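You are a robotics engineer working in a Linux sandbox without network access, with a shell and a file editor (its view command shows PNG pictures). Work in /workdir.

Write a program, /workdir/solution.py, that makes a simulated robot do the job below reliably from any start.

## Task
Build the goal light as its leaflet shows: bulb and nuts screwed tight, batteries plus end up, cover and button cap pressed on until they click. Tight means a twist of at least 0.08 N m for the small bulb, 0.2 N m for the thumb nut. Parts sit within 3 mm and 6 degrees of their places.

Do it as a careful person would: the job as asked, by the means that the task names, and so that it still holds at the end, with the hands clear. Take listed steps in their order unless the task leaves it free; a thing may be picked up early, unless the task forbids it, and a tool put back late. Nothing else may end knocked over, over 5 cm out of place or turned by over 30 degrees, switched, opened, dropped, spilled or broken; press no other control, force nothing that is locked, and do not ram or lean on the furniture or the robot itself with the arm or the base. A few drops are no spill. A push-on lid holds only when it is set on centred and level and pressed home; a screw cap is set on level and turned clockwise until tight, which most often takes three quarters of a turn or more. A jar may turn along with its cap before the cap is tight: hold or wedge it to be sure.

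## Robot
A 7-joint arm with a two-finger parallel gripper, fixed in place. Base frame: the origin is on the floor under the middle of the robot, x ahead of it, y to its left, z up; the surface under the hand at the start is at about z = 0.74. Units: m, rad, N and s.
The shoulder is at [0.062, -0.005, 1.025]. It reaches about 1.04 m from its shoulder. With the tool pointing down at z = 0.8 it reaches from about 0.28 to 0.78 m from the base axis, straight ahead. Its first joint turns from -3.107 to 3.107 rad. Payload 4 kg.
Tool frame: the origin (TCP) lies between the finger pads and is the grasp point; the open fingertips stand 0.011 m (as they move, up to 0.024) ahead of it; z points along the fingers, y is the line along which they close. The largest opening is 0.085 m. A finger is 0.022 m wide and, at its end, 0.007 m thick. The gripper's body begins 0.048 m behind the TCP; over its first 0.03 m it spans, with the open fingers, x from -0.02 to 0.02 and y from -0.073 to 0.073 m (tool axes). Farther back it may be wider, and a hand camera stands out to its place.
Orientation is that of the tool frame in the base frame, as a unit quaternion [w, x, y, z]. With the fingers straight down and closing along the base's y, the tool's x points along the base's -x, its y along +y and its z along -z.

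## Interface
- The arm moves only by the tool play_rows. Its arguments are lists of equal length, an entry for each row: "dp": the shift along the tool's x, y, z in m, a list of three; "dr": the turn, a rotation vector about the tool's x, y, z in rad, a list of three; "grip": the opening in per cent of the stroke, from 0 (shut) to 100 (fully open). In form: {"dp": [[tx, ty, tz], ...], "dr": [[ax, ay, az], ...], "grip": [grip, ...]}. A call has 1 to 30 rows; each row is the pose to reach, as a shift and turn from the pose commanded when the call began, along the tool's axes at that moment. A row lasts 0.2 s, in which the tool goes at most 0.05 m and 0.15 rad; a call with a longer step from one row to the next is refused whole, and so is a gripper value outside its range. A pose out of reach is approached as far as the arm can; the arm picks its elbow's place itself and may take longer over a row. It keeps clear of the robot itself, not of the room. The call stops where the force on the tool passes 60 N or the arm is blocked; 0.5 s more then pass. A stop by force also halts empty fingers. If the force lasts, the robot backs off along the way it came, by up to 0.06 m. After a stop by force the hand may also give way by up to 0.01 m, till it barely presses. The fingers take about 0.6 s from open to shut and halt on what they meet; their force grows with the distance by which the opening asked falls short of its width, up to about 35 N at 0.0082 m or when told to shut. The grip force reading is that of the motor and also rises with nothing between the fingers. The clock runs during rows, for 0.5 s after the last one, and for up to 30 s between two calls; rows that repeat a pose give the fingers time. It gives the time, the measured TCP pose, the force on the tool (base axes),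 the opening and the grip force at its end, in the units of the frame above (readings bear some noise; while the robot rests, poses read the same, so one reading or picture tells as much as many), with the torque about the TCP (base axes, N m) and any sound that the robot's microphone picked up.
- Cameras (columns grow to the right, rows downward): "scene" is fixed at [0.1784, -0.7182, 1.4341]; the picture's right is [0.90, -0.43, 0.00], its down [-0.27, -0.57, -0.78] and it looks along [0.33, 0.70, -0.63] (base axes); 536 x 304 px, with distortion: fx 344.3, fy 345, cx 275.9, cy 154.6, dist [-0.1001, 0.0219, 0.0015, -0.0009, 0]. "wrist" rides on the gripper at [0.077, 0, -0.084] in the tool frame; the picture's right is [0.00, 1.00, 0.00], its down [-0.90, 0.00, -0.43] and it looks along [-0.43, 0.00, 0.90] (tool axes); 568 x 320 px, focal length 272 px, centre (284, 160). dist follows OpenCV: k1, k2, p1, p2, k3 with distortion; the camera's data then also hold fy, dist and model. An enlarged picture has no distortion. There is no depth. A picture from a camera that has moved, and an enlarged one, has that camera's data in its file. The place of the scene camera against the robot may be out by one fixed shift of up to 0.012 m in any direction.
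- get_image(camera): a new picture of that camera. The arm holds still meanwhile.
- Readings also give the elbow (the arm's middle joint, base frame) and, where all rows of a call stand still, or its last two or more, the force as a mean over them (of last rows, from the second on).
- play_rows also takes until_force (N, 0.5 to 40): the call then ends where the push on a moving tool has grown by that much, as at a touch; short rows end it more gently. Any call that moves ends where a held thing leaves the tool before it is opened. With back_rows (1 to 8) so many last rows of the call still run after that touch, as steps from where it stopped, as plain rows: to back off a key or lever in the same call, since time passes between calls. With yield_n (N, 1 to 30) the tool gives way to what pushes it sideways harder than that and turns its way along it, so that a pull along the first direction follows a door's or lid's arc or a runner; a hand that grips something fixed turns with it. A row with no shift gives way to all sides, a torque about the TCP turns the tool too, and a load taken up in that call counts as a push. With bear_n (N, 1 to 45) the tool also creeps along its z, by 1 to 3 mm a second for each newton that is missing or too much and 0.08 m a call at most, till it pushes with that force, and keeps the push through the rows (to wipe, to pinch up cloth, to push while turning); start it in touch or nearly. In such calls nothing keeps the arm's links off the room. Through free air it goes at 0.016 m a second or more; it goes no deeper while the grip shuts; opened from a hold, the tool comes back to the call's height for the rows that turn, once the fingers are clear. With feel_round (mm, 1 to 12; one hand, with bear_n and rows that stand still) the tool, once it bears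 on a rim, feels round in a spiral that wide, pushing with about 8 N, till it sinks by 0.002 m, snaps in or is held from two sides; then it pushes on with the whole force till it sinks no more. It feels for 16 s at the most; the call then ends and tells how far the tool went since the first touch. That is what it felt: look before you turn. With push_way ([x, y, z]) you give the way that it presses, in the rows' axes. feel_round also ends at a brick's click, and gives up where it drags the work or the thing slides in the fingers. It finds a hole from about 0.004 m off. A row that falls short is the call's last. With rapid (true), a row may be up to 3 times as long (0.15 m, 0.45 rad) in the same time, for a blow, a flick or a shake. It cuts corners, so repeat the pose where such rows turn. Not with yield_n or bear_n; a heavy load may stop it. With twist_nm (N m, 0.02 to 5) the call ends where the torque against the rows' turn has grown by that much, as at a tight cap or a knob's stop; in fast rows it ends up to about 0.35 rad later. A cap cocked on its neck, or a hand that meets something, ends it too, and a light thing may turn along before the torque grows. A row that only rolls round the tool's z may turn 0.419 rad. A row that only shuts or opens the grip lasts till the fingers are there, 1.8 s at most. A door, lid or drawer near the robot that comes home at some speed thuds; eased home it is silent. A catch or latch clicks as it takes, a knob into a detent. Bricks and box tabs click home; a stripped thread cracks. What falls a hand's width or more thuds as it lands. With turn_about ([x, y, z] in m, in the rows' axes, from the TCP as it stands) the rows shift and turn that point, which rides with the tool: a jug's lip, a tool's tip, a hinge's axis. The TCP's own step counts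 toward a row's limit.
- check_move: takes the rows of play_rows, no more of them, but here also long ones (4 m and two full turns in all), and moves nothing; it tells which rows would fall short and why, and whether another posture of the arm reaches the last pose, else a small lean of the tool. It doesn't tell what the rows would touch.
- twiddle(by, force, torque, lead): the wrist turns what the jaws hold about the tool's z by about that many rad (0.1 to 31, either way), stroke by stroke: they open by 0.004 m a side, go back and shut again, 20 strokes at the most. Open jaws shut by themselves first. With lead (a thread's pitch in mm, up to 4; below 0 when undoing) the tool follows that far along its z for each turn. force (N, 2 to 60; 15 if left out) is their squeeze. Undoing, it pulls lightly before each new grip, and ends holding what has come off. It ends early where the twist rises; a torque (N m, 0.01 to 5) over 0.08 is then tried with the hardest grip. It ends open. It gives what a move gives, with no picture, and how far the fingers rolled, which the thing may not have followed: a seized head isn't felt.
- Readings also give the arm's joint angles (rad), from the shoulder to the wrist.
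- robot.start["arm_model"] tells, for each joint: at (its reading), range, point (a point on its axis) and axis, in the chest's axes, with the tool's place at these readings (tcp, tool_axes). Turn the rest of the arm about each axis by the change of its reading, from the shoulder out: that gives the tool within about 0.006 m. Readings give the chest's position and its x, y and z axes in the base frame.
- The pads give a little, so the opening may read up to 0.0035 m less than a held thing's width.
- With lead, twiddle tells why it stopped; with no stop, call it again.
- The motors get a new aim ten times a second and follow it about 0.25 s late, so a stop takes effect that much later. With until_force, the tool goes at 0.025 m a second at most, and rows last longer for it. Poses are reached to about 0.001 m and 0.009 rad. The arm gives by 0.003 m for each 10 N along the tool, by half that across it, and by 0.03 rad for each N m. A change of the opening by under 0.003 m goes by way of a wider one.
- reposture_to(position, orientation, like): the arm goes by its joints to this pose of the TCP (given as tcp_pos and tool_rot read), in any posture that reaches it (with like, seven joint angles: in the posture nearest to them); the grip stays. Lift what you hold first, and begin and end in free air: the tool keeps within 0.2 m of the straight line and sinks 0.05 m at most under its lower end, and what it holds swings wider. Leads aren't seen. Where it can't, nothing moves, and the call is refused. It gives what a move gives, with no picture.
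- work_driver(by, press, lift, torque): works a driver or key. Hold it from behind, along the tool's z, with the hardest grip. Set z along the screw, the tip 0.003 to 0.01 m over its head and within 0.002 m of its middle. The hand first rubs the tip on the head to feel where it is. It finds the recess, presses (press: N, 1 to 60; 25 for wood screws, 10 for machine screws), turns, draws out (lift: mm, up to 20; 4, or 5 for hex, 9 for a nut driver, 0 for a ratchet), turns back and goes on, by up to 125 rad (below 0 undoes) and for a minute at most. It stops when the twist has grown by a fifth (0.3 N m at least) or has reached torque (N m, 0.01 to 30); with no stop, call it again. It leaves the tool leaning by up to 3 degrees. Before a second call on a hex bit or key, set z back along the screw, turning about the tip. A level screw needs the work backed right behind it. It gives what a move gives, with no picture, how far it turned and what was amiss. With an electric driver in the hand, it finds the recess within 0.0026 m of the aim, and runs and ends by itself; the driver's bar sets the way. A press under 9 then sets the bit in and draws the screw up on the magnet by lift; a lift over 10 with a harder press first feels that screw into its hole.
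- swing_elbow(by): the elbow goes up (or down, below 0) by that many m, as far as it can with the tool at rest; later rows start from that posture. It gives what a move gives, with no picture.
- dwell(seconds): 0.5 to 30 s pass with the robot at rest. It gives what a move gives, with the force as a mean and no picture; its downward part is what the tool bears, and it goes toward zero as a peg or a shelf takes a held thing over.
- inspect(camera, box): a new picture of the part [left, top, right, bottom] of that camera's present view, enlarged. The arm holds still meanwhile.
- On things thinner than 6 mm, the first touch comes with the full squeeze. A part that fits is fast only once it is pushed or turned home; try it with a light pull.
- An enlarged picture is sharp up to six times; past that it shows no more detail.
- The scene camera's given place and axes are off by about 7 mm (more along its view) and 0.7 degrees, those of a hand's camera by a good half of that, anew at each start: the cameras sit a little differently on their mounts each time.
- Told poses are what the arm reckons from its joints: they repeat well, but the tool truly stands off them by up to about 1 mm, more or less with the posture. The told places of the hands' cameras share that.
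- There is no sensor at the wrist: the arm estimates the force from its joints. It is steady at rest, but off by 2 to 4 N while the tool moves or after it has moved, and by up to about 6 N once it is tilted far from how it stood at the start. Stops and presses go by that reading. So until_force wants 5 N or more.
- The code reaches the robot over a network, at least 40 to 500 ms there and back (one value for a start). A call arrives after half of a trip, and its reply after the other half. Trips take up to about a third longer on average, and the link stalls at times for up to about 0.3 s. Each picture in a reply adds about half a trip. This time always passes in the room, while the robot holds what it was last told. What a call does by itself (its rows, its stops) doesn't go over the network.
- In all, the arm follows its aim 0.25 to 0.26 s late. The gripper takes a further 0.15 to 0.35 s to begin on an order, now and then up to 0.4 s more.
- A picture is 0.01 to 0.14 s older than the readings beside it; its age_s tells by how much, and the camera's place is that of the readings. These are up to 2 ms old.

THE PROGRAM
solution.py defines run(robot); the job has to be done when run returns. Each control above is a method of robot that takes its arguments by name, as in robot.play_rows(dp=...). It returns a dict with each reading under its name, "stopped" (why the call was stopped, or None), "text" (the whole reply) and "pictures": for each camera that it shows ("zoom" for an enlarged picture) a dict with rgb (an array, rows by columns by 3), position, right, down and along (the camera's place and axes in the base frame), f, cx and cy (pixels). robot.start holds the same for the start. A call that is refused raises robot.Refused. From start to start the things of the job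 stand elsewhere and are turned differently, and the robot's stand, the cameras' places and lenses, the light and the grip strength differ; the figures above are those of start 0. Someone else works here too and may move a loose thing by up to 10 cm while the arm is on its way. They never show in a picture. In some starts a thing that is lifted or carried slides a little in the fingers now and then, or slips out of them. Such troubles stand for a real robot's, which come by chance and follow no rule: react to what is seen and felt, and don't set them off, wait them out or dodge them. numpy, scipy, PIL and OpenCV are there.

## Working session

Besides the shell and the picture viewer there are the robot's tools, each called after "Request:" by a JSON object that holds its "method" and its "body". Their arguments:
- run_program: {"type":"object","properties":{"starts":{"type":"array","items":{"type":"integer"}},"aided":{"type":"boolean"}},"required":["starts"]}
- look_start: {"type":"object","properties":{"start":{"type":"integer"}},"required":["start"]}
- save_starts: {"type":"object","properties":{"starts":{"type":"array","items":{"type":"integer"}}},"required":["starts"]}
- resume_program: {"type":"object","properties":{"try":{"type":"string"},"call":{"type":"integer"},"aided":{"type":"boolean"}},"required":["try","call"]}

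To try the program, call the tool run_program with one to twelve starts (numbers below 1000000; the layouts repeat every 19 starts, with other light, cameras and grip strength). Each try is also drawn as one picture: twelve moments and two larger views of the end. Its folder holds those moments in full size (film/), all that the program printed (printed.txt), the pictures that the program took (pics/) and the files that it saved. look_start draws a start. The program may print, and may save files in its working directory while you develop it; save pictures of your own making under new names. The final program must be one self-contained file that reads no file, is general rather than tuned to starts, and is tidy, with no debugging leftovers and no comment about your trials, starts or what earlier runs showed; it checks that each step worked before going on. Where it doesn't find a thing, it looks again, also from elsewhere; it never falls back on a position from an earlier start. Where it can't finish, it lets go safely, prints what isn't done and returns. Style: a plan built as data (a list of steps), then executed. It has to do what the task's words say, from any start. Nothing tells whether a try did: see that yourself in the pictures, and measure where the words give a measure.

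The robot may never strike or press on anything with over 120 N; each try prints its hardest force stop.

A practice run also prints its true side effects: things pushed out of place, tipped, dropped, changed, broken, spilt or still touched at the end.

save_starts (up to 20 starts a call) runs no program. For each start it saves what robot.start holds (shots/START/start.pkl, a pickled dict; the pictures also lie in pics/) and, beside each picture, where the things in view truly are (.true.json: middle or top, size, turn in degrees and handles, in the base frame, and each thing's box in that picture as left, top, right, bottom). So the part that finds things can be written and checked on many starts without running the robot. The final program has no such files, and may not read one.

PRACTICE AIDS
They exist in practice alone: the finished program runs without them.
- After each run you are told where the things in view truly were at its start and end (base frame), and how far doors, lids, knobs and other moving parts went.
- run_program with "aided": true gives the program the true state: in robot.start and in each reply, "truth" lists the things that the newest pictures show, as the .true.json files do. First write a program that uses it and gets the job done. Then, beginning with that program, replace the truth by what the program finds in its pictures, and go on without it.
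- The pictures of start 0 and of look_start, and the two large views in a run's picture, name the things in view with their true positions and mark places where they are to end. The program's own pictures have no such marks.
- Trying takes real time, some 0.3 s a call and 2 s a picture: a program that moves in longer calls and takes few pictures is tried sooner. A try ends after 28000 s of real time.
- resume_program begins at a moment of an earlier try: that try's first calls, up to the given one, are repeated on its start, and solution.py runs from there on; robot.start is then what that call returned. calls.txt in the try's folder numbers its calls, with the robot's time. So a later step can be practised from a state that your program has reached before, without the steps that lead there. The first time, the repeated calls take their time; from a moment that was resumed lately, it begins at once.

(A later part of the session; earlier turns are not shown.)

View /workdir/view/a.png

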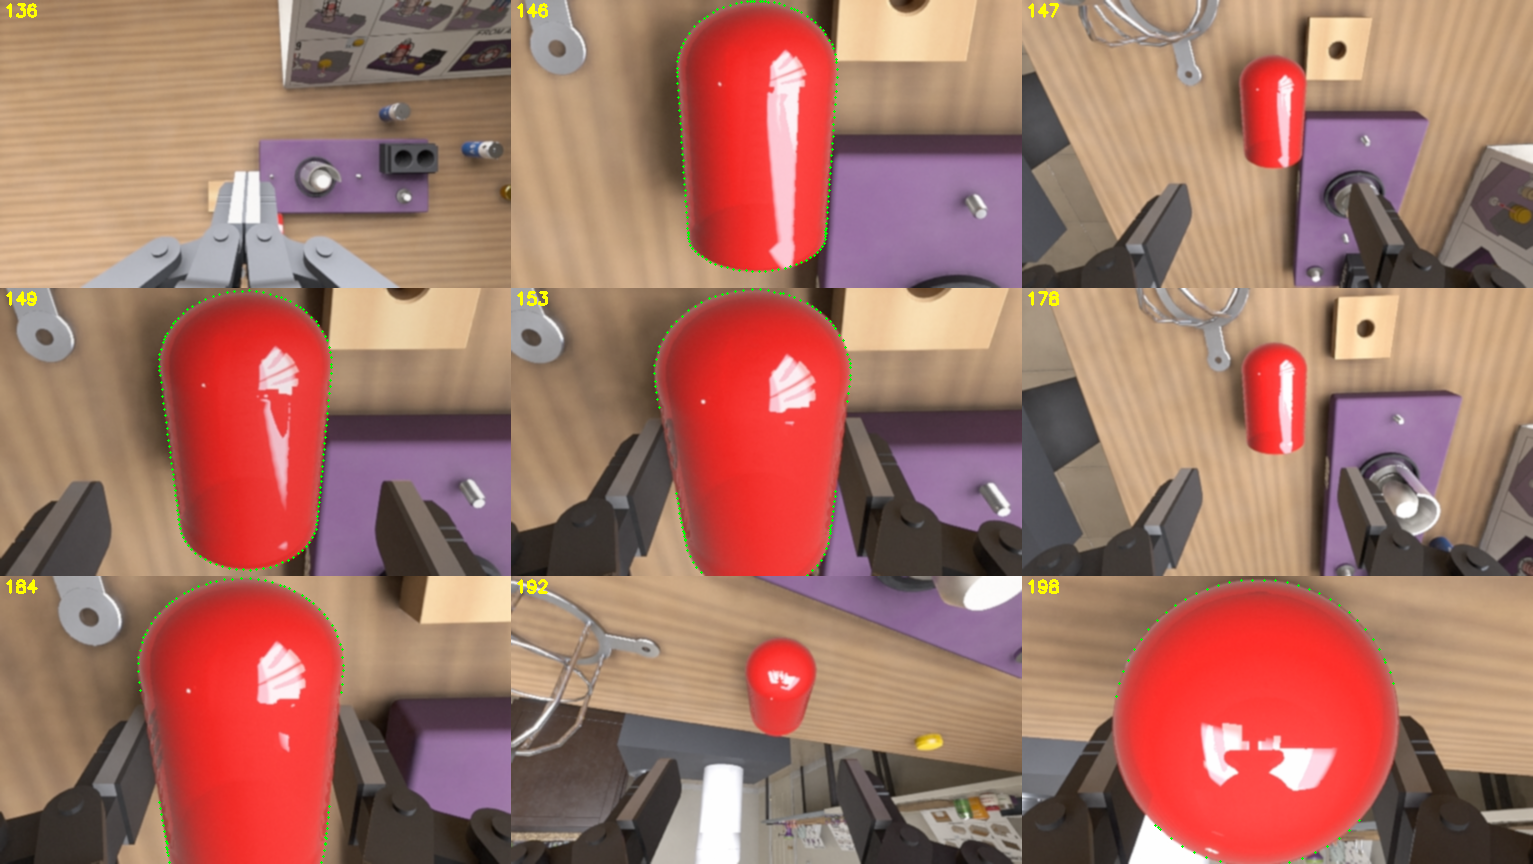

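```bash
cd /workdir; wc -l src/*.py; cat src/a_geometry.py src/b_parts.py src/c_arm.py
```

```text
  195 src/a_geometry.py
  140 src/b_parts.py
  195 src/c_arm.py
  202 src/d_vision.py
  189 src/e_bench.py
  106 src/f_grasps.py
  363 src/g_builder.py
   35 src/h_plan.py
 1425 total
"""Builds the goal light: bulb, reflector, lens, guard, nuts, batteries, cover, button cap.

Everything is found with the hand camera: colour proposes where a thing may be, and an edge
model of the thing confirms and measures it. Lengths are in millimetres, angles in radians,
and poses are 4 x 4 matrices in the robot's base frame.
"""
from dataclasses import dataclass
from itertools import product
from math import atan2, ceil, pi

import cv2
import numpy as np
from numpy.linalg import inv, norm
from scipy.spatial.transform import Rotation

TABLE = 740.0
UP = np.array([0.0, 0.0, 1.0])
DOWN = np.diag([-1.0, 1.0, -1.0])


class Mishap(Exception):
    """Something went wrong that a fresh look and another attempt may put right."""


# ---------------------------------------------------------------- poses

def turn(*vector):
    return Rotation.from_rotvec(vector).as_matrix()


def rotvec(matrix):
    return Rotation.from_matrix(matrix[:3, :3]).as_rotvec()


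def pose(place=(0, 0, 0), axes=np.eye(3)):
    result = np.eye(4)
    result[:3, :3], result[:3, 3] = axes, place
    return result


def apply(frame, points):
    return np.asarray(points, float) @ frame[:3, :3].T + frame[:3, 3]


def shifted(frame, shift):
    return pose(shift) @ frame


def raised(frame, height):
    return shifted(frame, height * UP)


def turned(frame, rotation, pivot):
    return pose(pivot - rotation @ pivot, rotation) @ frame


def wrap(angle, period=2 * pi):
    return (angle + period / 2) % period - period / 2


def heading(frame):
    return atan2(frame[1, 0], frame[0, 0])


def slant(frame):
    """The angle between a thing's own axis and the vertical."""
    return np.arccos(np.clip(frame[2, 2], -1, 1))


def apart(a, b):
    return norm(a[:2, 3] - b[:2, 3])


def hand_axes(yaw, lean=0.0):
    """Fingers down; yaw pi puts the camera on the +x side, and a lean tips the fingers that way."""
    return turn(0, 0, yaw) @ turn(0, lean, 0) @ DOWN


def split(frame):
    """A hand pose as its tilt (a level rotation vector) and its yaw."""
    axis = np.cross(-UP, frame[:3, 2])
    tilt = axis * atan2(norm(axis), -frame[2, 2]) / max(norm(axis), 1e-9)
    return tilt, heading(turn(*-tilt) @ frame[:3, :3] @ DOWN)


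def ramp(value, low, high):
    return np.clip((value - low) / (high - low), 0, 1)


# ---------------------------------------------------------------- shapes
# An edge is an array with a row for each of its points: the place, then the tangent.

SPACING = 2.5
SKIN = 0.5


def arc(radius, z, at=(0, 0), start=0.0, stop=2 * pi):
    count = max(10, int(radius * (stop - start) / SPACING))
    a = start + (np.arange(count) + 0.5) / count * (stop - start)
    return np.column_stack([at[0] + radius * np.cos(a), at[1] + radius * np.sin(a), z + 0 * a,
                            -np.sin(a), np.cos(a), 0 * a])


def line(start, stop, spacing=SPACING):
    way = np.subtract(stop, start)
    count = max(2, int(norm(way) / spacing))
    places = start + np.outer((np.arange(count) + 0.5) / count, way)
    return np.hstack([places, np.tile(way / norm(way), (count, 1))])


def rectangle(x0, x1, y0, y1, z, spacing=SPACING):
    corners = [(x0, y0, z), (x1, y0, z), (x1, y1, z), (x0, y1, z)]
    return np.vstack([line(corners[i - 1], corners[i], spacing) for i in range(4)])


class Block:
    def __init__(self, x0, x1, y0, y1, z0, z1):
        self.low, self.high = np.array([x0, y0, z0], float), np.array([x1, y1, z1], float)
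        self.corners = np.array(list(product(*zip(self.low, self.high))))

    def holds(self, points):
        return ((points > self.low + SKIN) & (points < self.high - SKIN)).all(-1)

    def distance(self, points):
        """How far points lie outside the block; below zero inside it."""
        out = np.maximum(self.low - points, points - self.high)
        return norm(np.maximum(out, 0), axis=-1) + np.minimum(out.max(-1), 0)

    def edges(self):
        return np.vstack([line(a, b) for a, b in product(self.corners, repeat=2)
                          if (a != b).sum() == 1 and (a <= b).all()])

    def silhouette(self, eye):
        return np.empty((0, 6))


class Lathe:
    """A body of revolution, given by (radius, height) from the bottom up."""

    def __init__(self, *profile, bore=0.0, at=(0, 0), half=False):
        self.r, self.z = np.array([(0, profile[0][1]), *profile, (0, profile[-1][1])], float).T
        self.bore, self.at, self.half = bore, np.array([*at, 0.0]), half
        self.corners = np.vstack([arc(r, z, at)[:, :3] for r, z in profile])

    def holds(self, points):
        x, y, z = np.moveaxis(points - self.at, -1, 0)
        r = np.hypot(x, y)
        inside = (z > self.z[0] + SKIN) & (z < self.z[-1] - SKIN)
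        inside &= r < np.interp(z, self.z[1:-1], self.r[1:-1]) - SKIN
        if self.bore:
            inside &= r > self.bore + SKIN
        return inside & (y > 0) if self.half else inside

    def silhouette(self, eye):
        x, y, z = eye - self.at
        away, bearing = max(np.hypot(x, y), 1e-6), atan2(y, x)
        out, up = np.diff(self.z), -np.diff(self.r)
        offset = out * self.r[:-1] + up * (self.z[:-1] - z)
        edges = [np.empty((0, 6))]
        for i in range(1, len(out)):
            rim = arc(self.r[i], self.z[i])
            towards = rim[:, :2] @ (x, y) / self.r[i]
            faces = out[i - 1:i + 1, None] * towards > offset[i - 1:i + 1, None]
            edges.append(rim[faces[0] != faces[1]])
            if abs(offset[i]) < out[i] * away:
                spread = np.arccos(offset[i] / (out[i] * away))
                for a in (bearing - spread, bearing + spread):
                    edges.append(line(*[(self.r[j] * np.cos(a), self.r[j] * np.sin(a), self.z[j])
                                        for j in (i, i + 1)]))
        edges = np.vstack(edges)
        return (edges[edges[:, 1] > 0] if self.half else edges) + [*self.at, 0, 0, 0]


class Shape:
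    """Solids, which hide what is behind them and have a silhouette, and fixed edges."""

    def __init__(self, solids, *edges, wires=()):
        self.solids, self.fixed = solids, np.vstack(edges)
        self.corners = np.vstack([solid.corners for solid in solids])
        self.hull = np.vstack([np.zeros(3), self.corners, *[edge[:, :3] for edge in (*edges, *wires)]])
        self.box = Block(*np.column_stack([self.corners.min(0), self.corners.max(0)]).ravel())
        self.middle = (self.box.low + self.box.high) / 2
        self.height = self.box.high[2]
        self.radius = norm(self.corners[:, :2], axis=1).max()

    def edges(self, eye):
        return np.vstack([self.fixed] + [solid.silhouette(eye) for solid in self.solids])

    def holds(self, points):
        inside = self.box.holds(points)
        near = points[inside]
        inside[inside] = np.any([solid.holds(near) for solid in self.solids], 0)
        return inside


# ---------------------------------------------------------------- the kit
# A part's origin is the middle of its underside; the base's lies on the table under the socket.

STUDS = ((0, 70), (0, -70))
CELLS = ((30, -125.5), (30, -158.5))
HOLDER = (30, -142)
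BUTTON = (-32, -142)
PLATE = 28.0

BASE_SHAPE = Shape(
    [Block(-60, 60, -185, 90, 0, PLATE - 2.5), Block(-58, 58, -183, 88, 0, PLATE),
     Block(10.25, 49.75, -176.75, -107.25, PLATE, 58),
     Lathe((15.5, PLATE), (15.5, 44)), Lathe((32.6, PLATE), (32.6, 35), bore=29.8),
     Lathe((12, PLATE), (12, 32), at=BUTTON), Lathe((5, 32), (5, 40.5), at=BUTTON),
     *[Lathe((3, PLATE), (3, 38.5), (2, 39.5), at=at) for at in STUDS]],
    rectangle(-60, 60, -185, 90, PLATE - 2.5, 7), rectangle(10.25, 49.75, -176.75, -107.25, 58),
    arc(15.5, 44), arc(12, 32, BUTTON), *[arc(14.3, 58, at) for at in CELLS])

BULB_SHAPE = Shape([Lathe((6.7, 0), (6.7, 10.5), (14, 27.7), (14, 39.8), (9, 47.7))], arc(9, 47.7))

REFLECTOR_SHAPE = Shape(
    [Lathe((23.5, 0), (23.5, 12), bore=15.9), Lathe((23.5, 12), (23.5, 56), bore=21.4, half=True)],
    arc(15.9, 12), arc(23.5, 12), arc(23.5, 56, stop=pi), arc(21.4, 56, stop=pi),
    *[line((x, 0, 12), (x, 0, 56)) for x in (-23.5, -21.4, 21.4, 23.5)])

LENS_SHAPE = Shape(
    [Lathe((29, 0), *[(29 * np.cos(a), 69 + 23.4 * np.sin(a)) for a in np.linspace(0, 1.45, 8)])],
    arc(29, 0))

GUARD_SHAPE = Shape(
    [Lathe((42, 0), (42, 3.5), bore=33.6), Lathe((12, 96), (12, 115), (10, 117)),
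     *[Lathe((11, 0), (11, 3.5), at=(x, 0)) for x in (-70, 70)],
     Block(-70, -38, -8, 8, 0, 3.5), Block(38, 70, -8, 8, 0, 3.5)],
    arc(33.6, 3.5), *[arc(3.4, 3.5, (x, 0)) for x in (-70, 70)],
    *[line((42 * s, y, 3.5), (62 * s, y, 3.5)) for s in (-1, 1) for y in (-8, 8)],
    wires=(arc(39, 35), arc(39, 68), arc(28, 90)))

NUT_SHAPE = Shape([Lathe((9, 0), (9, 4.2), (12.65, 4.2), (12.65, 14.6), (12.25, 15))],
                  arc(3.2, 15), arc(12.45, 14.8))

BATTERY_SHAPE = Shape([Lathe((13.1, 1), (13.1, 47), (12.7, 48)), Lathe((3.4, 48), (3.4, 50))],
                      arc(12.9, 47.5), arc(13.1, 34.1))

COVER_BLOCK = Block(-38.45, 38.45, -23.25, 23.25, 0, 37)
COVER_SHAPE = Shape([COVER_BLOCK], COVER_BLOCK.edges())

CAP_SHAPE = Shape([Lathe((20, 1), (20, 10.1), (18, 15.7))], arc(18, 15.7), arc(20, 10.1))

REST_SHAPE = Shape([Block(-25, 25, -25, 25, 0, 18)], rectangle(-25, 25, -25, 25, 18), arc(7.5, 18))


@dataclass(frozen=True)
class Grip:
    width: float             # between the fingers
    tips: float              # height of the fingertips above the part's underside
    yaw: float = 0.0         # of the hand against the part
    squeeze: float = 12.0    # how far the fingers are told to close past the width


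@dataclass(frozen=True, eq=False)
class Kind:
    name: str
    shape: Shape
    colour: str
    painted: tuple           # (radius, height) of rings on its surface that have this colour
    cues: tuple = ()         # (colour, height, inner radius, outer radius, weight) seen from above
    grips: tuple = ()        # the first suits its seat; any other serves to carry it
    falls: tuple = ()        # (slant, spin about its own axis) of the ways it lies once toppled
    count: int = 1
    period: float = 0.0      # the turn after which it looks the same; 0 for a round thing


BASE = Kind("base", BASE_SHAPE, "purple", ((50, PLATE),), period=2 * pi)
BULB = Kind("bulb", BULB_SHAPE, "pale", ((6, 48), (11.5, 44)),
            cues=(("pale", 38, 0, 11, 1), ("foreign", 38, 24, 30, -1)),
            grips=(Grip(28, 22, squeeze=6),), falls=((1.31, 0),))
REFLECTOR = Kind("reflector", REFLECTOR_SHAPE, "pale", ((18.5, 12),), period=2 * pi,
                 cues=(("pale", 12, 16, 23, 1), ("pale", 56, 20, 25, 0.6), ("foreign", 12, 40, 48, -1.4)),
                 grips=(Grip(47, 10, 1.5 * pi), *[Grip(47, 2, k * pi / 4) for k in range(8)]),
                 falls=((pi / 2, -pi / 2),))
LENS = Kind("lens", LENS_SHAPE, "red", ((29, 25), (29, 55), (20, 86)),
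            cues=(("red", 60, 0, 24, 1), ("red", 60, 55, 65, -1)),
            grips=(Grip(58, 32),), falls=((pi / 2, 0),))
GUARD = Kind("guard", GUARD_SHAPE, "pale", ((38, 3.5),), period=pi,
             cues=(("pale", 3, 35, 41, 1.3), ("foreign", 3, 50, 58, -1)),
             grips=(Grip(24, 103, pi / 2), *[Grip(24, 103, k * pi / 4) for k in (0, 1, 3)]),
             falls=tuple((1.61, pi / 2 + spin) for spin in (-0.9, -0.45, 0, 0.45, 0.9)))
NUT = Kind("thumb nut", NUT_SHAPE, "yellow", ((8, 15), (12.7, 9)), count=2,
           cues=(("yellow", 14, 4, 11, 0.5), ("foreign", 14, 4, 11, 0.5), ("foreign", 14, 17, 22, -1)),
           grips=(Grip(25.3, 3),), falls=((pi / 2, 0),))
BATTERY = Kind("battery", BATTERY_SHAPE, "blue", ((13.1, 8), (13.1, 18), (13.1, 28)), count=2,
               cues=(("grey", 48, 0, 10, 1), ("foreign", 48, 26, 32, -1)),
               grips=(Grip(26.2, 33),), falls=((pi / 2, 0),))
COVER = Kind("battery cover", COVER_SHAPE, "black", ((10, 37), (20, 37)), period=pi,
             cues=(("black", 37, 0, 22, 1), ("black", 37, 50, 58, -1)),
             grips=(Grip(46.5, 14), Grip(76.9, 14, pi / 2)), falls=((pi / 2, 0), (pi / 2, pi / 2)))
CAP = Kind("button cap", CAP_SHAPE, "yellow", ((14, 16), (20, 6)),
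           cues=(("yellow", 15, 0, 17, 0.6), ("foreign", 15, 0, 17, 0.4), ("foreign", 15, 26, 32, -1)),
           grips=(Grip(40, 4),), falls=((pi / 2, 0),))
REST = Kind("bulb rest", REST_SHAPE, "bright", ((17, 18),), period=pi / 2,
            cues=(("bright", 18, 11, 23, 1), ("grey", 18, 11, 23, -1), ("bright", 18, 38, 44, -1)))
LOOSE_KINDS = (REST, LENS, COVER, CAP, GUARD, REFLECTOR, NUT, BATTERY, BULB)


@dataclass(eq=False)
class Thing:
    kind: Kind
    pose: np.ndarray

    @property
    def shape(self):
        return self.kind.shape

    @property
    def middle(self):
        return apply(self.pose, self.shape.middle)

    @property
    def corners(self):
        return apply(self.pose, self.shape.corners)

    @property
    def hull(self):
        return apply(self.pose, self.shape.hull)

    @property
    def floor(self):
        return self.hull[:, 2].min()

    def distance(self, points):
        return self.shape.box.distance(apply(inv(self.pose), points))

    def overlaps(self, other):
        core = 0.85 * self.hull + 0.15 * self.middle
        return other.shape.holds(apply(inv(other.pose), core)).mean() > 0.03

    def carried(self, frame):
        return Thing(self.kind, frame @ self.pose)


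# ---------------------------------------------------------------- the arm

SHOULDER = np.array([60.0, 0.0, 1025.0])
UPPER_ARM, FOREARM, WRIST = 421.0, 314.0, 309.5
STROKE = 85.2
CAMERA = pose((76.9, 0, -84.6), np.array([[0, 1, 0], [-0.9022, 0, -0.4313], [-0.4313, 0, 0.9022]]).T)
FRAME = np.array([568, 320])
FOCAL = 272.0


def fingertip(opening):
    """How far the fingertips stand ahead of the tool's origin."""
    return np.interp(opening, (0, 28, 47, 58, 68, 85), (23.8, 23.7, 21.4, 19.4, 16.6, 10.8))


def fingers(opening, back):
    """Both fingers with their links as blocks in the tool frame, cut off at the depth `back`."""
    inner, tip = opening / 2, fingertip(opening)
    sections = ((11, inner, inner + 8, tip), (13, inner, inner + 14, tip - 17),
                (19.5, inner, min(inner + 33, 73), tip - 40))
    return [Block(-x, x, *sorted((side * y0, side * y1)), back, z)
            for x, y0, y1, z in sections for side in (-1, 1)]


def hand(opening):
    """The whole hand as blocks in the tool frame, drawn out backwards along its approach."""
    housing = ((20, 20, 66, -48), (38, 38, 66, -72), (56, 0, 15, -78), (-58, 98, 15, -68),
               (46, 86, 48, -118))
    return fingers(opening, -300) + [Block(-a, b, -y, y, -300, z) for a, b, y, z in housing]


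def azimuth(frame):
    return atan2(frame[1, 3] - SHOULDER[1], frame[0, 3] - SHOULDER[0])


def roll(frame):
    """About what the last joint reads at this hand pose."""
    return wrap(split(frame)[1] - azimuth(frame) - pi)


def overreach(frame):
    """By how much the wrist would have to lie beyond a comfortably stretched arm."""
    return norm(apply(frame, (0, 0, -WRIST)) - SHOULDER) - 718


def reachable(frame):
    wrist = apply(frame, (0, 0, -WRIST)) - SHOULDER
    span = norm(wrist)
    if overreach(frame) > 0 or span < 290 or abs(roll(frame)) > 2.8:
        return False
    along = wrist / span
    above = UP - along * along[2]
    foot = (span ** 2 + UPPER_ARM ** 2 - FOREARM ** 2) / (2 * span)
    elbow = foot * along + np.sqrt(UPPER_ARM ** 2 - foot ** 2) * above / norm(above)
    return (wrist - elbow) @ frame[:3, 2] / FOREARM > np.cos(1.98)


def within_reach(frame):
    """The same pose, with the fingers tipped away from the robot as far as need be."""
    tip = turn(0.015 * np.sin(azimuth(frame)), -0.015 * np.cos(azimuth(frame)), 0)
    for _ in range(60):
        if overreach(frame) > 0:
            frame = turned(frame, tip, frame[:3, 3])
    return frame


def backed(frame, height):
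    """The pose drawn back along the fingers till it is this much higher."""
    return frame @ pose((0, 0, height / frame[2, 2]))


def clearance(frames, opening, points, load=None):
    """How near the hand and its load come to the points, at any of these poses."""
    least, blocks = 40.0, hand(opening)
    for frame in frames:
        local = apply(inv(frame), points[norm(points[:, :2] - frame[:2, 3], axis=1) < 230])
        least = min(body.distance(local).min(initial=least) for body in blocks + [load] * bool(load))
    return least


def lowest(frame, blocks, floor=TABLE):
    """How far the lowest corner of these blocks of the hand is above the floor."""
    return apply(frame, np.vstack([block.corners for block in blocks]))[:, 2].min() - floor


def path(start, goal, pace):
    """Poses from start to goal, at most `pace` apart, that turn the way the last joint allows."""
    tilts = split(start)[0], split(goal)[0]
    yaws = [azimuth(frame) + pi + roll(frame) for frame in (start, goal)]
    if abs(wrap(yaws[1] - yaws[0])) < 0.2 < abs(yaws[1] - yaws[0]):
        yaws[1] = yaws[0] + wrap(yaws[1] - yaws[0])
    angle = np.hypot(yaws[1] - yaws[0], norm(tilts[1] - tilts[0]))
    count = max(1, ceil(norm(goal[:3, 3] - start[:3, 3]) / pace), ceil(angle / 0.135))
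    return [pose((1 - s) * start[:3, 3] + s * goal[:3, 3],
                 turn(*((1 - s) * tilts[0] + s * tilts[1])) @ hand_axes((1 - s) * yaws[0] + s * yaws[1]))
            for s in np.arange(1, count + 1) / count]


class Arm:
    """Moves by poses in the base frame and keeps track of the pose last commanded."""

    def __init__(self, robot):
        self.robot = robot
        self.sounds = []
        self.read(robot.start)
        self.aim, self.grip = self.pose, self.opening

    def read(self, reply):
        w, x, y, z = reply["tool_rot"]
        self.pose = pose(1000 * np.array(reply["tcp_pos"]), Rotation.from_quat((x, y, z, w)).as_matrix())
        self.opening = 1000 * reply["opening"]
        self.joints = reply["joint angles"]
        self.sounds += [row for row in reply["text"].splitlines() if row.startswith("heard")]
        return reply["stopped"] or ""

    def heard(self, sound):
        return any(sound in row for row in self.sounds)

    def play(self, poses, grips=None, **options):
        """Runs the poses as rows and returns why they stopped, if they did."""
        grips = grips or [self.grip] * len(poses)
        for first in range(0, len(poses), 30):
            rows = [inv(self.aim) @ frame for frame in poses[first:first + 30]]
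            openings = np.clip(grips[first:first + 30], 0, STROKE)
            stopped = self.read(self.robot.play_rows(
                dp=[(row[:3, 3] / 1000).tolist() for row in rows],
                dr=[rotvec(row).tolist() for row in rows],
                grip=(100 * (openings / STROKE)).tolist(), **options))
            start, self.aim, self.grip = self.aim, self.aim @ rows[-1], openings[-1]
            if "on the row's line" in stopped:
                way = self.aim[:3, 3] - start[:3, 3]
                self.aim = shifted(self.aim, way * (way @ (self.pose - self.aim)[:3, 3]) / (way @ way))
            elif stopped or norm((self.pose - self.aim)[:3, 3]) > 12:
                self.aim = self.pose
                return stopped or "fell short"
            if stopped:
                return stopped
        return ""

    def move(self, *goals, pace=42.0, grip=None):
        """A move through free air, with a short halt at each goal."""
        poses = [self.aim]
        for goal in goals:
            poses += path(poses[-1], goal, pace) + [goal]
        stopped = self.play(poses[1:], None if grip is None else [grip] * (len(poses) - 1))
        error = inv(self.aim) @ self.pose
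        if stopped or norm(error[:3, 3]) > 4:
            self.aim = self.pose
            raise Mishap(f"a move was cut short ({stopped or 'fell short'})")
        self.aim = self.aim @ pose(0.4 * error[:3, 3], turn(*0.4 * rotvec(error)))

    def settle(self, goal, point):
        """Moves again and again till this point of the tool is right over its place."""
        for _ in range(4):
            self.move(goal, pace=15)
            if norm((apply(goal, point) - apply(self.pose, point))[:2]) < 0.3:
                return

    def touch(self, goal, force=6.0, pace=1.5):
        """A slow straight move that ends at a touch; returns whether there was one."""
        stopped = self.play(path(self.aim, goal, pace), until_force=force)
        if stopped and "force" not in stopped:
            raise Mishap(f"a move was cut short ({stopped})")
        return bool(stopped)

        self.play([self.aim], [opening])

    def twiddle(self, **options):
        stopped = self.read(self.robot.twiddle(**options))
        self.aim, self.grip = self.pose, self.opening
        return stopped

    def raise_elbow(self):
        """Brings the elbow back over the arm once it has wandered off to one side."""
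        if abs(self.joints[2]) > 0.6:
            before = self.joints[2]  #D
            self.read(self.robot.swing_elbow(by=0.2))
            note("   elbow", before, self.joints[2], (self.pose - self.aim)[:3, 3])  #D

    def reposture(self, goal):
        """Goes to the goal and, if the arm finds a way, brings the elbow straight above the arm."""
        x, y, z, w = Rotation.from_matrix(goal[:3, :3]).as_quat()
        for last_try in (False, True):
            try:
                self.read(self.robot.reposture_to(
                    position=(goal[:3, 3] / 1000).tolist(), orientation=[w, x, y, z],
                    like=[azimuth(goal), 0.4, 0, 1.4, 0, 1.3, roll(goal)]))
                self.aim = goal if norm((goal - self.pose)[:3, 3]) < 3 else self.pose
                return
            except self.robot.Refused:
                if not last_try:
                    self.play([self.aim @ pose(axes=turn(0, 0, angle))
                               for angle in np.linspace(0, self.joints[6], 9)[1:]])
                    self.move(goal)
```

```bash
cd /workdir; cat src/d_vision.py
```

```text
# ---------------------------------------------------------------- pictures

class Camera:
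    """The hand camera, with the error of its mount and the table's colour as it sees it."""

    def __init__(self, arm):
        self.arm = arm
        self.mount = np.eye(4)
        self.wood = None

    def look(self, points=None):
        """A picture, enlarged round the points if there are any."""
        if points is None:
            picture = self.arm.robot.get_image(camera="wrist")["pictures"]["wrist"]
        else:
            local = apply(inv(self.arm.pose @ CAMERA), points)
            pixels = FRAME / 2 + FOCAL * local[:, :2] / np.maximum(local[:, 2:], 20)
            low, high = np.clip([pixels.min(0) - 6, pixels.max(0) + 6], 0, FRAME)
            half = FRAME / 2 * np.clip(((high - low) / FRAME).max(), 0.2, 1)
            middle = np.clip((low + high) / 2, half, FRAME - half)
            box = np.rint([*(middle - half), *(middle + half)]).astype(int).tolist()
            picture = self.arm.robot.inspect(camera="wrist", box=box)["pictures"]["zoom"]
        return View(self, picture, self.arm.pose, self.arm.opening)


class View:
    def __init__(self, camera, picture, tool, opening):
        self.camera, self.tool, self.opening = camera, tool, opening
        self.focal, self.centre = picture["f"], np.array([picture["cx"], picture["cy"]]) - 0.5
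        self.image = cv2.GaussianBlur(picture["rgb"].astype(np.float32), (0, 0), 0.8)
        self.hide_fingers()

    def hide_fingers(self):
        self.fields, self.shares = {}, None
        self.clear = np.ones(self.image.shape[:2], np.float32)
        for block in fingers(self.opening, -52):
            self.hide(apply(self.tool, block.corners), 1.0)

    @property
    def pose(self):
        return self.tool @ CAMERA @ self.camera.mount

    def project(self, points):
        local = apply(inv(self.pose), points)
        return self.centre + self.focal * local[..., :2] / np.maximum(local[..., 2:], 5)

    def scale(self, point):
        """Pixels to the millimetre at this point."""
        return self.focal / max(apply(inv(self.pose), point)[2], 30)

    def hide(self, points, margin):
        """Leaves out the part of the picture that these points enclose."""
        hull = cv2.convexHull(np.rint(self.project(points)).astype(np.int32))
        cv2.fillConvexPoly(self.clear, hull, 0)
        cv2.polylines(self.clear, [hull], True, 0, 1 + int(2 * margin * self.scale(points.mean(0))))

    def sample(self, layer, pixels):
        pixels = pixels.astype(np.float32).reshape(-1, pixels.shape[-2], 2)
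        return cv2.remap(layer, pixels, None, cv2.INTER_LINEAR)

    def shows(self, points):
        return self.sample(self.clear, self.project(np.atleast_2d(points)))[0] > 0.99

    def in_sight(self, points, bodies):
        seen = self.shows(points)
        rays = self.pose[:3, 3] - points[seen]
        rays /= norm(rays, axis=1, keepdims=True)
        trail = points[seen, None] + rays[:, None] * np.r_[0:30:1.5, 30:130:3][:, None]
        seen[seen] = ~np.any([body.shape.holds(apply(inv(body.pose), trail)).any(1) for body in bodies], 0)
        return seen

    def contour(self, thing, others=()):
        """The points of a thing's edges that are in sight, their pixels and their normals there."""
        edges = thing.shape.edges(apply(inv(thing.pose), self.pose[:3, 3]))
        points, tangents = apply(thing.pose, edges[:, :3]), edges[:, 3:] @ thing.pose[:3, :3].T
        seen = self.in_sight(points, (thing, *others))
        pixels = self.project(points[seen])
        along = self.project(points[seen] + 0.1 * tangents[seen]) - pixels
        normals = along[:, ::-1] * (-1, 1) / np.maximum(norm(along, axis=1, keepdims=True), 1e-9)
        return points[seen], pixels, normals

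    def field(self, blur):
        """At each pixel the doubled direction of the edge there, of length 1 where it is clear."""
        blur = max(0.5, round(2 * blur) / 2)
        if blur not in self.fields:
            image = cv2.GaussianBlur(self.image, (0, 0), blur)
            gain = 2.5 * np.hypot(blur, 1.2) / 8 / (image.mean(2, keepdims=True) + 25)
            dx, dy = (gain * cv2.Sobel(image, -1, *order) for order in ((1, 0), (0, 1)))
            xx, yy, xy = (dx * dx).sum(2), (dy * dy).sum(2), (dx * dy).sum(2)
            field = np.dstack([xx - yy, 2 * xy]) / (xx + yy + 0.1 ** 2)[..., None]
            self.fields[blur] = (field * self.clear[..., None]).astype(np.float32)
        return self.fields[blur]

    def edge_offsets(self, pixels, normals, window):
        """How far along its normal the nearest strong edge lies from each pixel, and if one does."""
        steps = np.arange(-window - 1, window + 1.1, 0.5)
        across = pixels[:, None] + steps[:, None] * normals[:, None]
        tangents = normals[:, None, ::-1] * (-1, 1)
        profile = sum(self.sample(self.image, across + s * tangents) for s in (-1.5, 0, 1.5)) / 3
        slope = norm(profile[:, 2:] - profile[:, :-2], axis=2)
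        before, here, after, steps = slope[:, :-2], slope[:, 1:-1], slope[:, 2:], steps[2:-2]
        merit = here * ((here > before) & (here >= after)) * np.exp(-0.85 * (steps / window) ** 2)
        best = np.arange(len(pixels)), merit.argmax(1)
        bend = np.minimum(before[best] - 2 * here[best] + after[best], -1e-6)
        offsets = steps[best[1]] + np.clip(0.25 * (before[best] - after[best]) / bend, -0.5, 0.5)
        found = merit[best] > 1 + 0.012 * profile.mean((1, 2))
        return offsets, found & (self.sample(self.clear, pixels + offsets[:, None] * normals)[0] > 0.99)

    def chroma(self):
        level = np.log(self.image + 4)
        return level[..., :2] - level[..., 1:], level.mean(2)

    def colour(self, name):
        """How much each pixel is of this colour, from 0 to 1."""
        if self.shares is None:
            chroma, level = self.chroma()
            warm, gold = np.moveaxis(chroma, 2, 0)
            odd = ramp(norm(chroma - self.camera.wood, axis=2), 0.11, 0.22)
            table, weight = (cv2.blur((1.001 - odd) * layer, (121, 121)) for layer in (level, 1))
            light = level - table / weight
            grey, bright = ramp(norm(chroma, axis=2), 0.3, 0.15), ramp(light, 0.2, 0.35)
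            self.shares = dict(
                foreign=np.maximum(odd, bright), bright=bright, grey=grey,
                pale=grey * ramp(light, -0.6, -0.3), black=grey * ramp(light, -0.1, -0.3),
                red=ramp(warm, 0.6, 1.0), blue=ramp(warm + gold, -0.12, -0.35),
                yellow=ramp(gold, 0.42, 0.65) * (warm < 0.6),
                purple=ramp(gold, -0.15, -0.3) * ramp(warm, 0.1, 0.2))
        return self.shares[name].astype(np.float32)


def support(views, thing, others=(), grain=0.4, shifts=np.zeros((1, 3))):
    """For each shift of the thing, the share of its contour that the pictures bear out."""
    total, count = np.zeros(len(shifts)), 12
    for view in views:
        points, _, normals = view.contour(thing, others)
        if len(points):
            x, y = normals.T
            field = view.field(grain * view.scale(thing.middle))
            found = view.sample(field, view.project(points + shifts[:, None]))
            total += found[..., 0] @ (x * x - y * y) + found[..., 1] @ (2 * x * y)
            count += len(points)
    return total / count


def tint(views, thing, others=()):
    """How much of a thing's surface has the colour that it should have, in the best view."""
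    points = apply(thing.pose, np.vstack([arc(*ring)[:, :3] for ring in thing.kind.painted]))
    best = 0.0
    for view in views:
        seen = points[view.in_sight(points, (thing, *others))]
        if len(seen):
            shares = view.sample(view.colour(thing.kind.colour), view.project(seen))
            best = max(best, shares.sum() / (len(seen) + 4))
    return best


def search(views, kind, poses, span, others=(), axes=np.eye(3)[:, :2], step=2.0):
    """The best of these poses, each shifted on a grid along these axes."""
    ticks = np.arange(-span, span + 0.1, step)
    shifts = np.array(list(product(ticks, repeat=axes.shape[1]))) @ axes.T
    scores = np.array([support(views, Thing(kind, frame), others, step / 2, shifts) for frame in poses])
    which, shift = np.unravel_index(scores.argmax(), scores.shape)
    return Thing(kind, shifted(poses[which], shifts[shift]))


def fit(views, thing, freedom, others=(), axes=np.eye(3), reach=2.5, mount=(0,) * 6):
    """Moves the thing till its edges meet those in the pictures, and returns their support.

    `freedom` is how far it may be expected to lie off along and about the axes; `mount` is the
    same for the camera on the hand, which is then corrected as well.
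    """
    spread, total = np.array([*freedom, *mount], float), np.zeros(12)
    for window in (reach, reach * 0.6, reach * 0.4, 0.8, 0.6, 0.5):
        rows, offsets, limits = [], [], []
        for view in views:
            points, pixels, normals = view.contour(thing, others)
            if len(points) == 0:
                continue
            width = max(1.5, window * view.scale(thing.middle))
            offset, found = view.edge_offsets(pixels, normals, width)
            local = apply(inv(view.pose), points)
            depthwise = -(normals * (pixels - view.centre)).sum(1)
            pull = np.column_stack([view.focal * normals, depthwise]) / local[:, 2:]
            push = pull @ view.pose[:3, :3].T
            rows.append(np.hstack([push @ axes, np.cross(points - thing.middle, push) @ axes,
                                   -pull, -np.cross(local, pull)])[found])
            offsets.append(offset[found])
            limits.append(np.full(found.sum(), max(0.5, width / 3)))
        if not rows:
            return 0.0
        rows, offsets, limits = np.vstack(rows) * spread, np.hstack(offsets), np.hstack(limits)
        change = np.zeros(12)
        for _ in range(6):
            weighted = rows.T / (1 + ((offsets - rows @ change) / limits) ** 2) / 4
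            change = np.linalg.solve(weighted @ rows + np.eye(12), weighted @ offsets - total)
        total += change
        shift, swing, mount_shift, mount_swing = (change * spread).reshape(4, 3)
        thing.pose = shifted(turned(thing.pose, turn(*axes @ swing), thing.middle), axes @ shift)
        views[0].camera.mount = views[0].camera.mount @ pose(mount_shift, turn(*mount_swing))
    return support(views, thing, others)[0]
```

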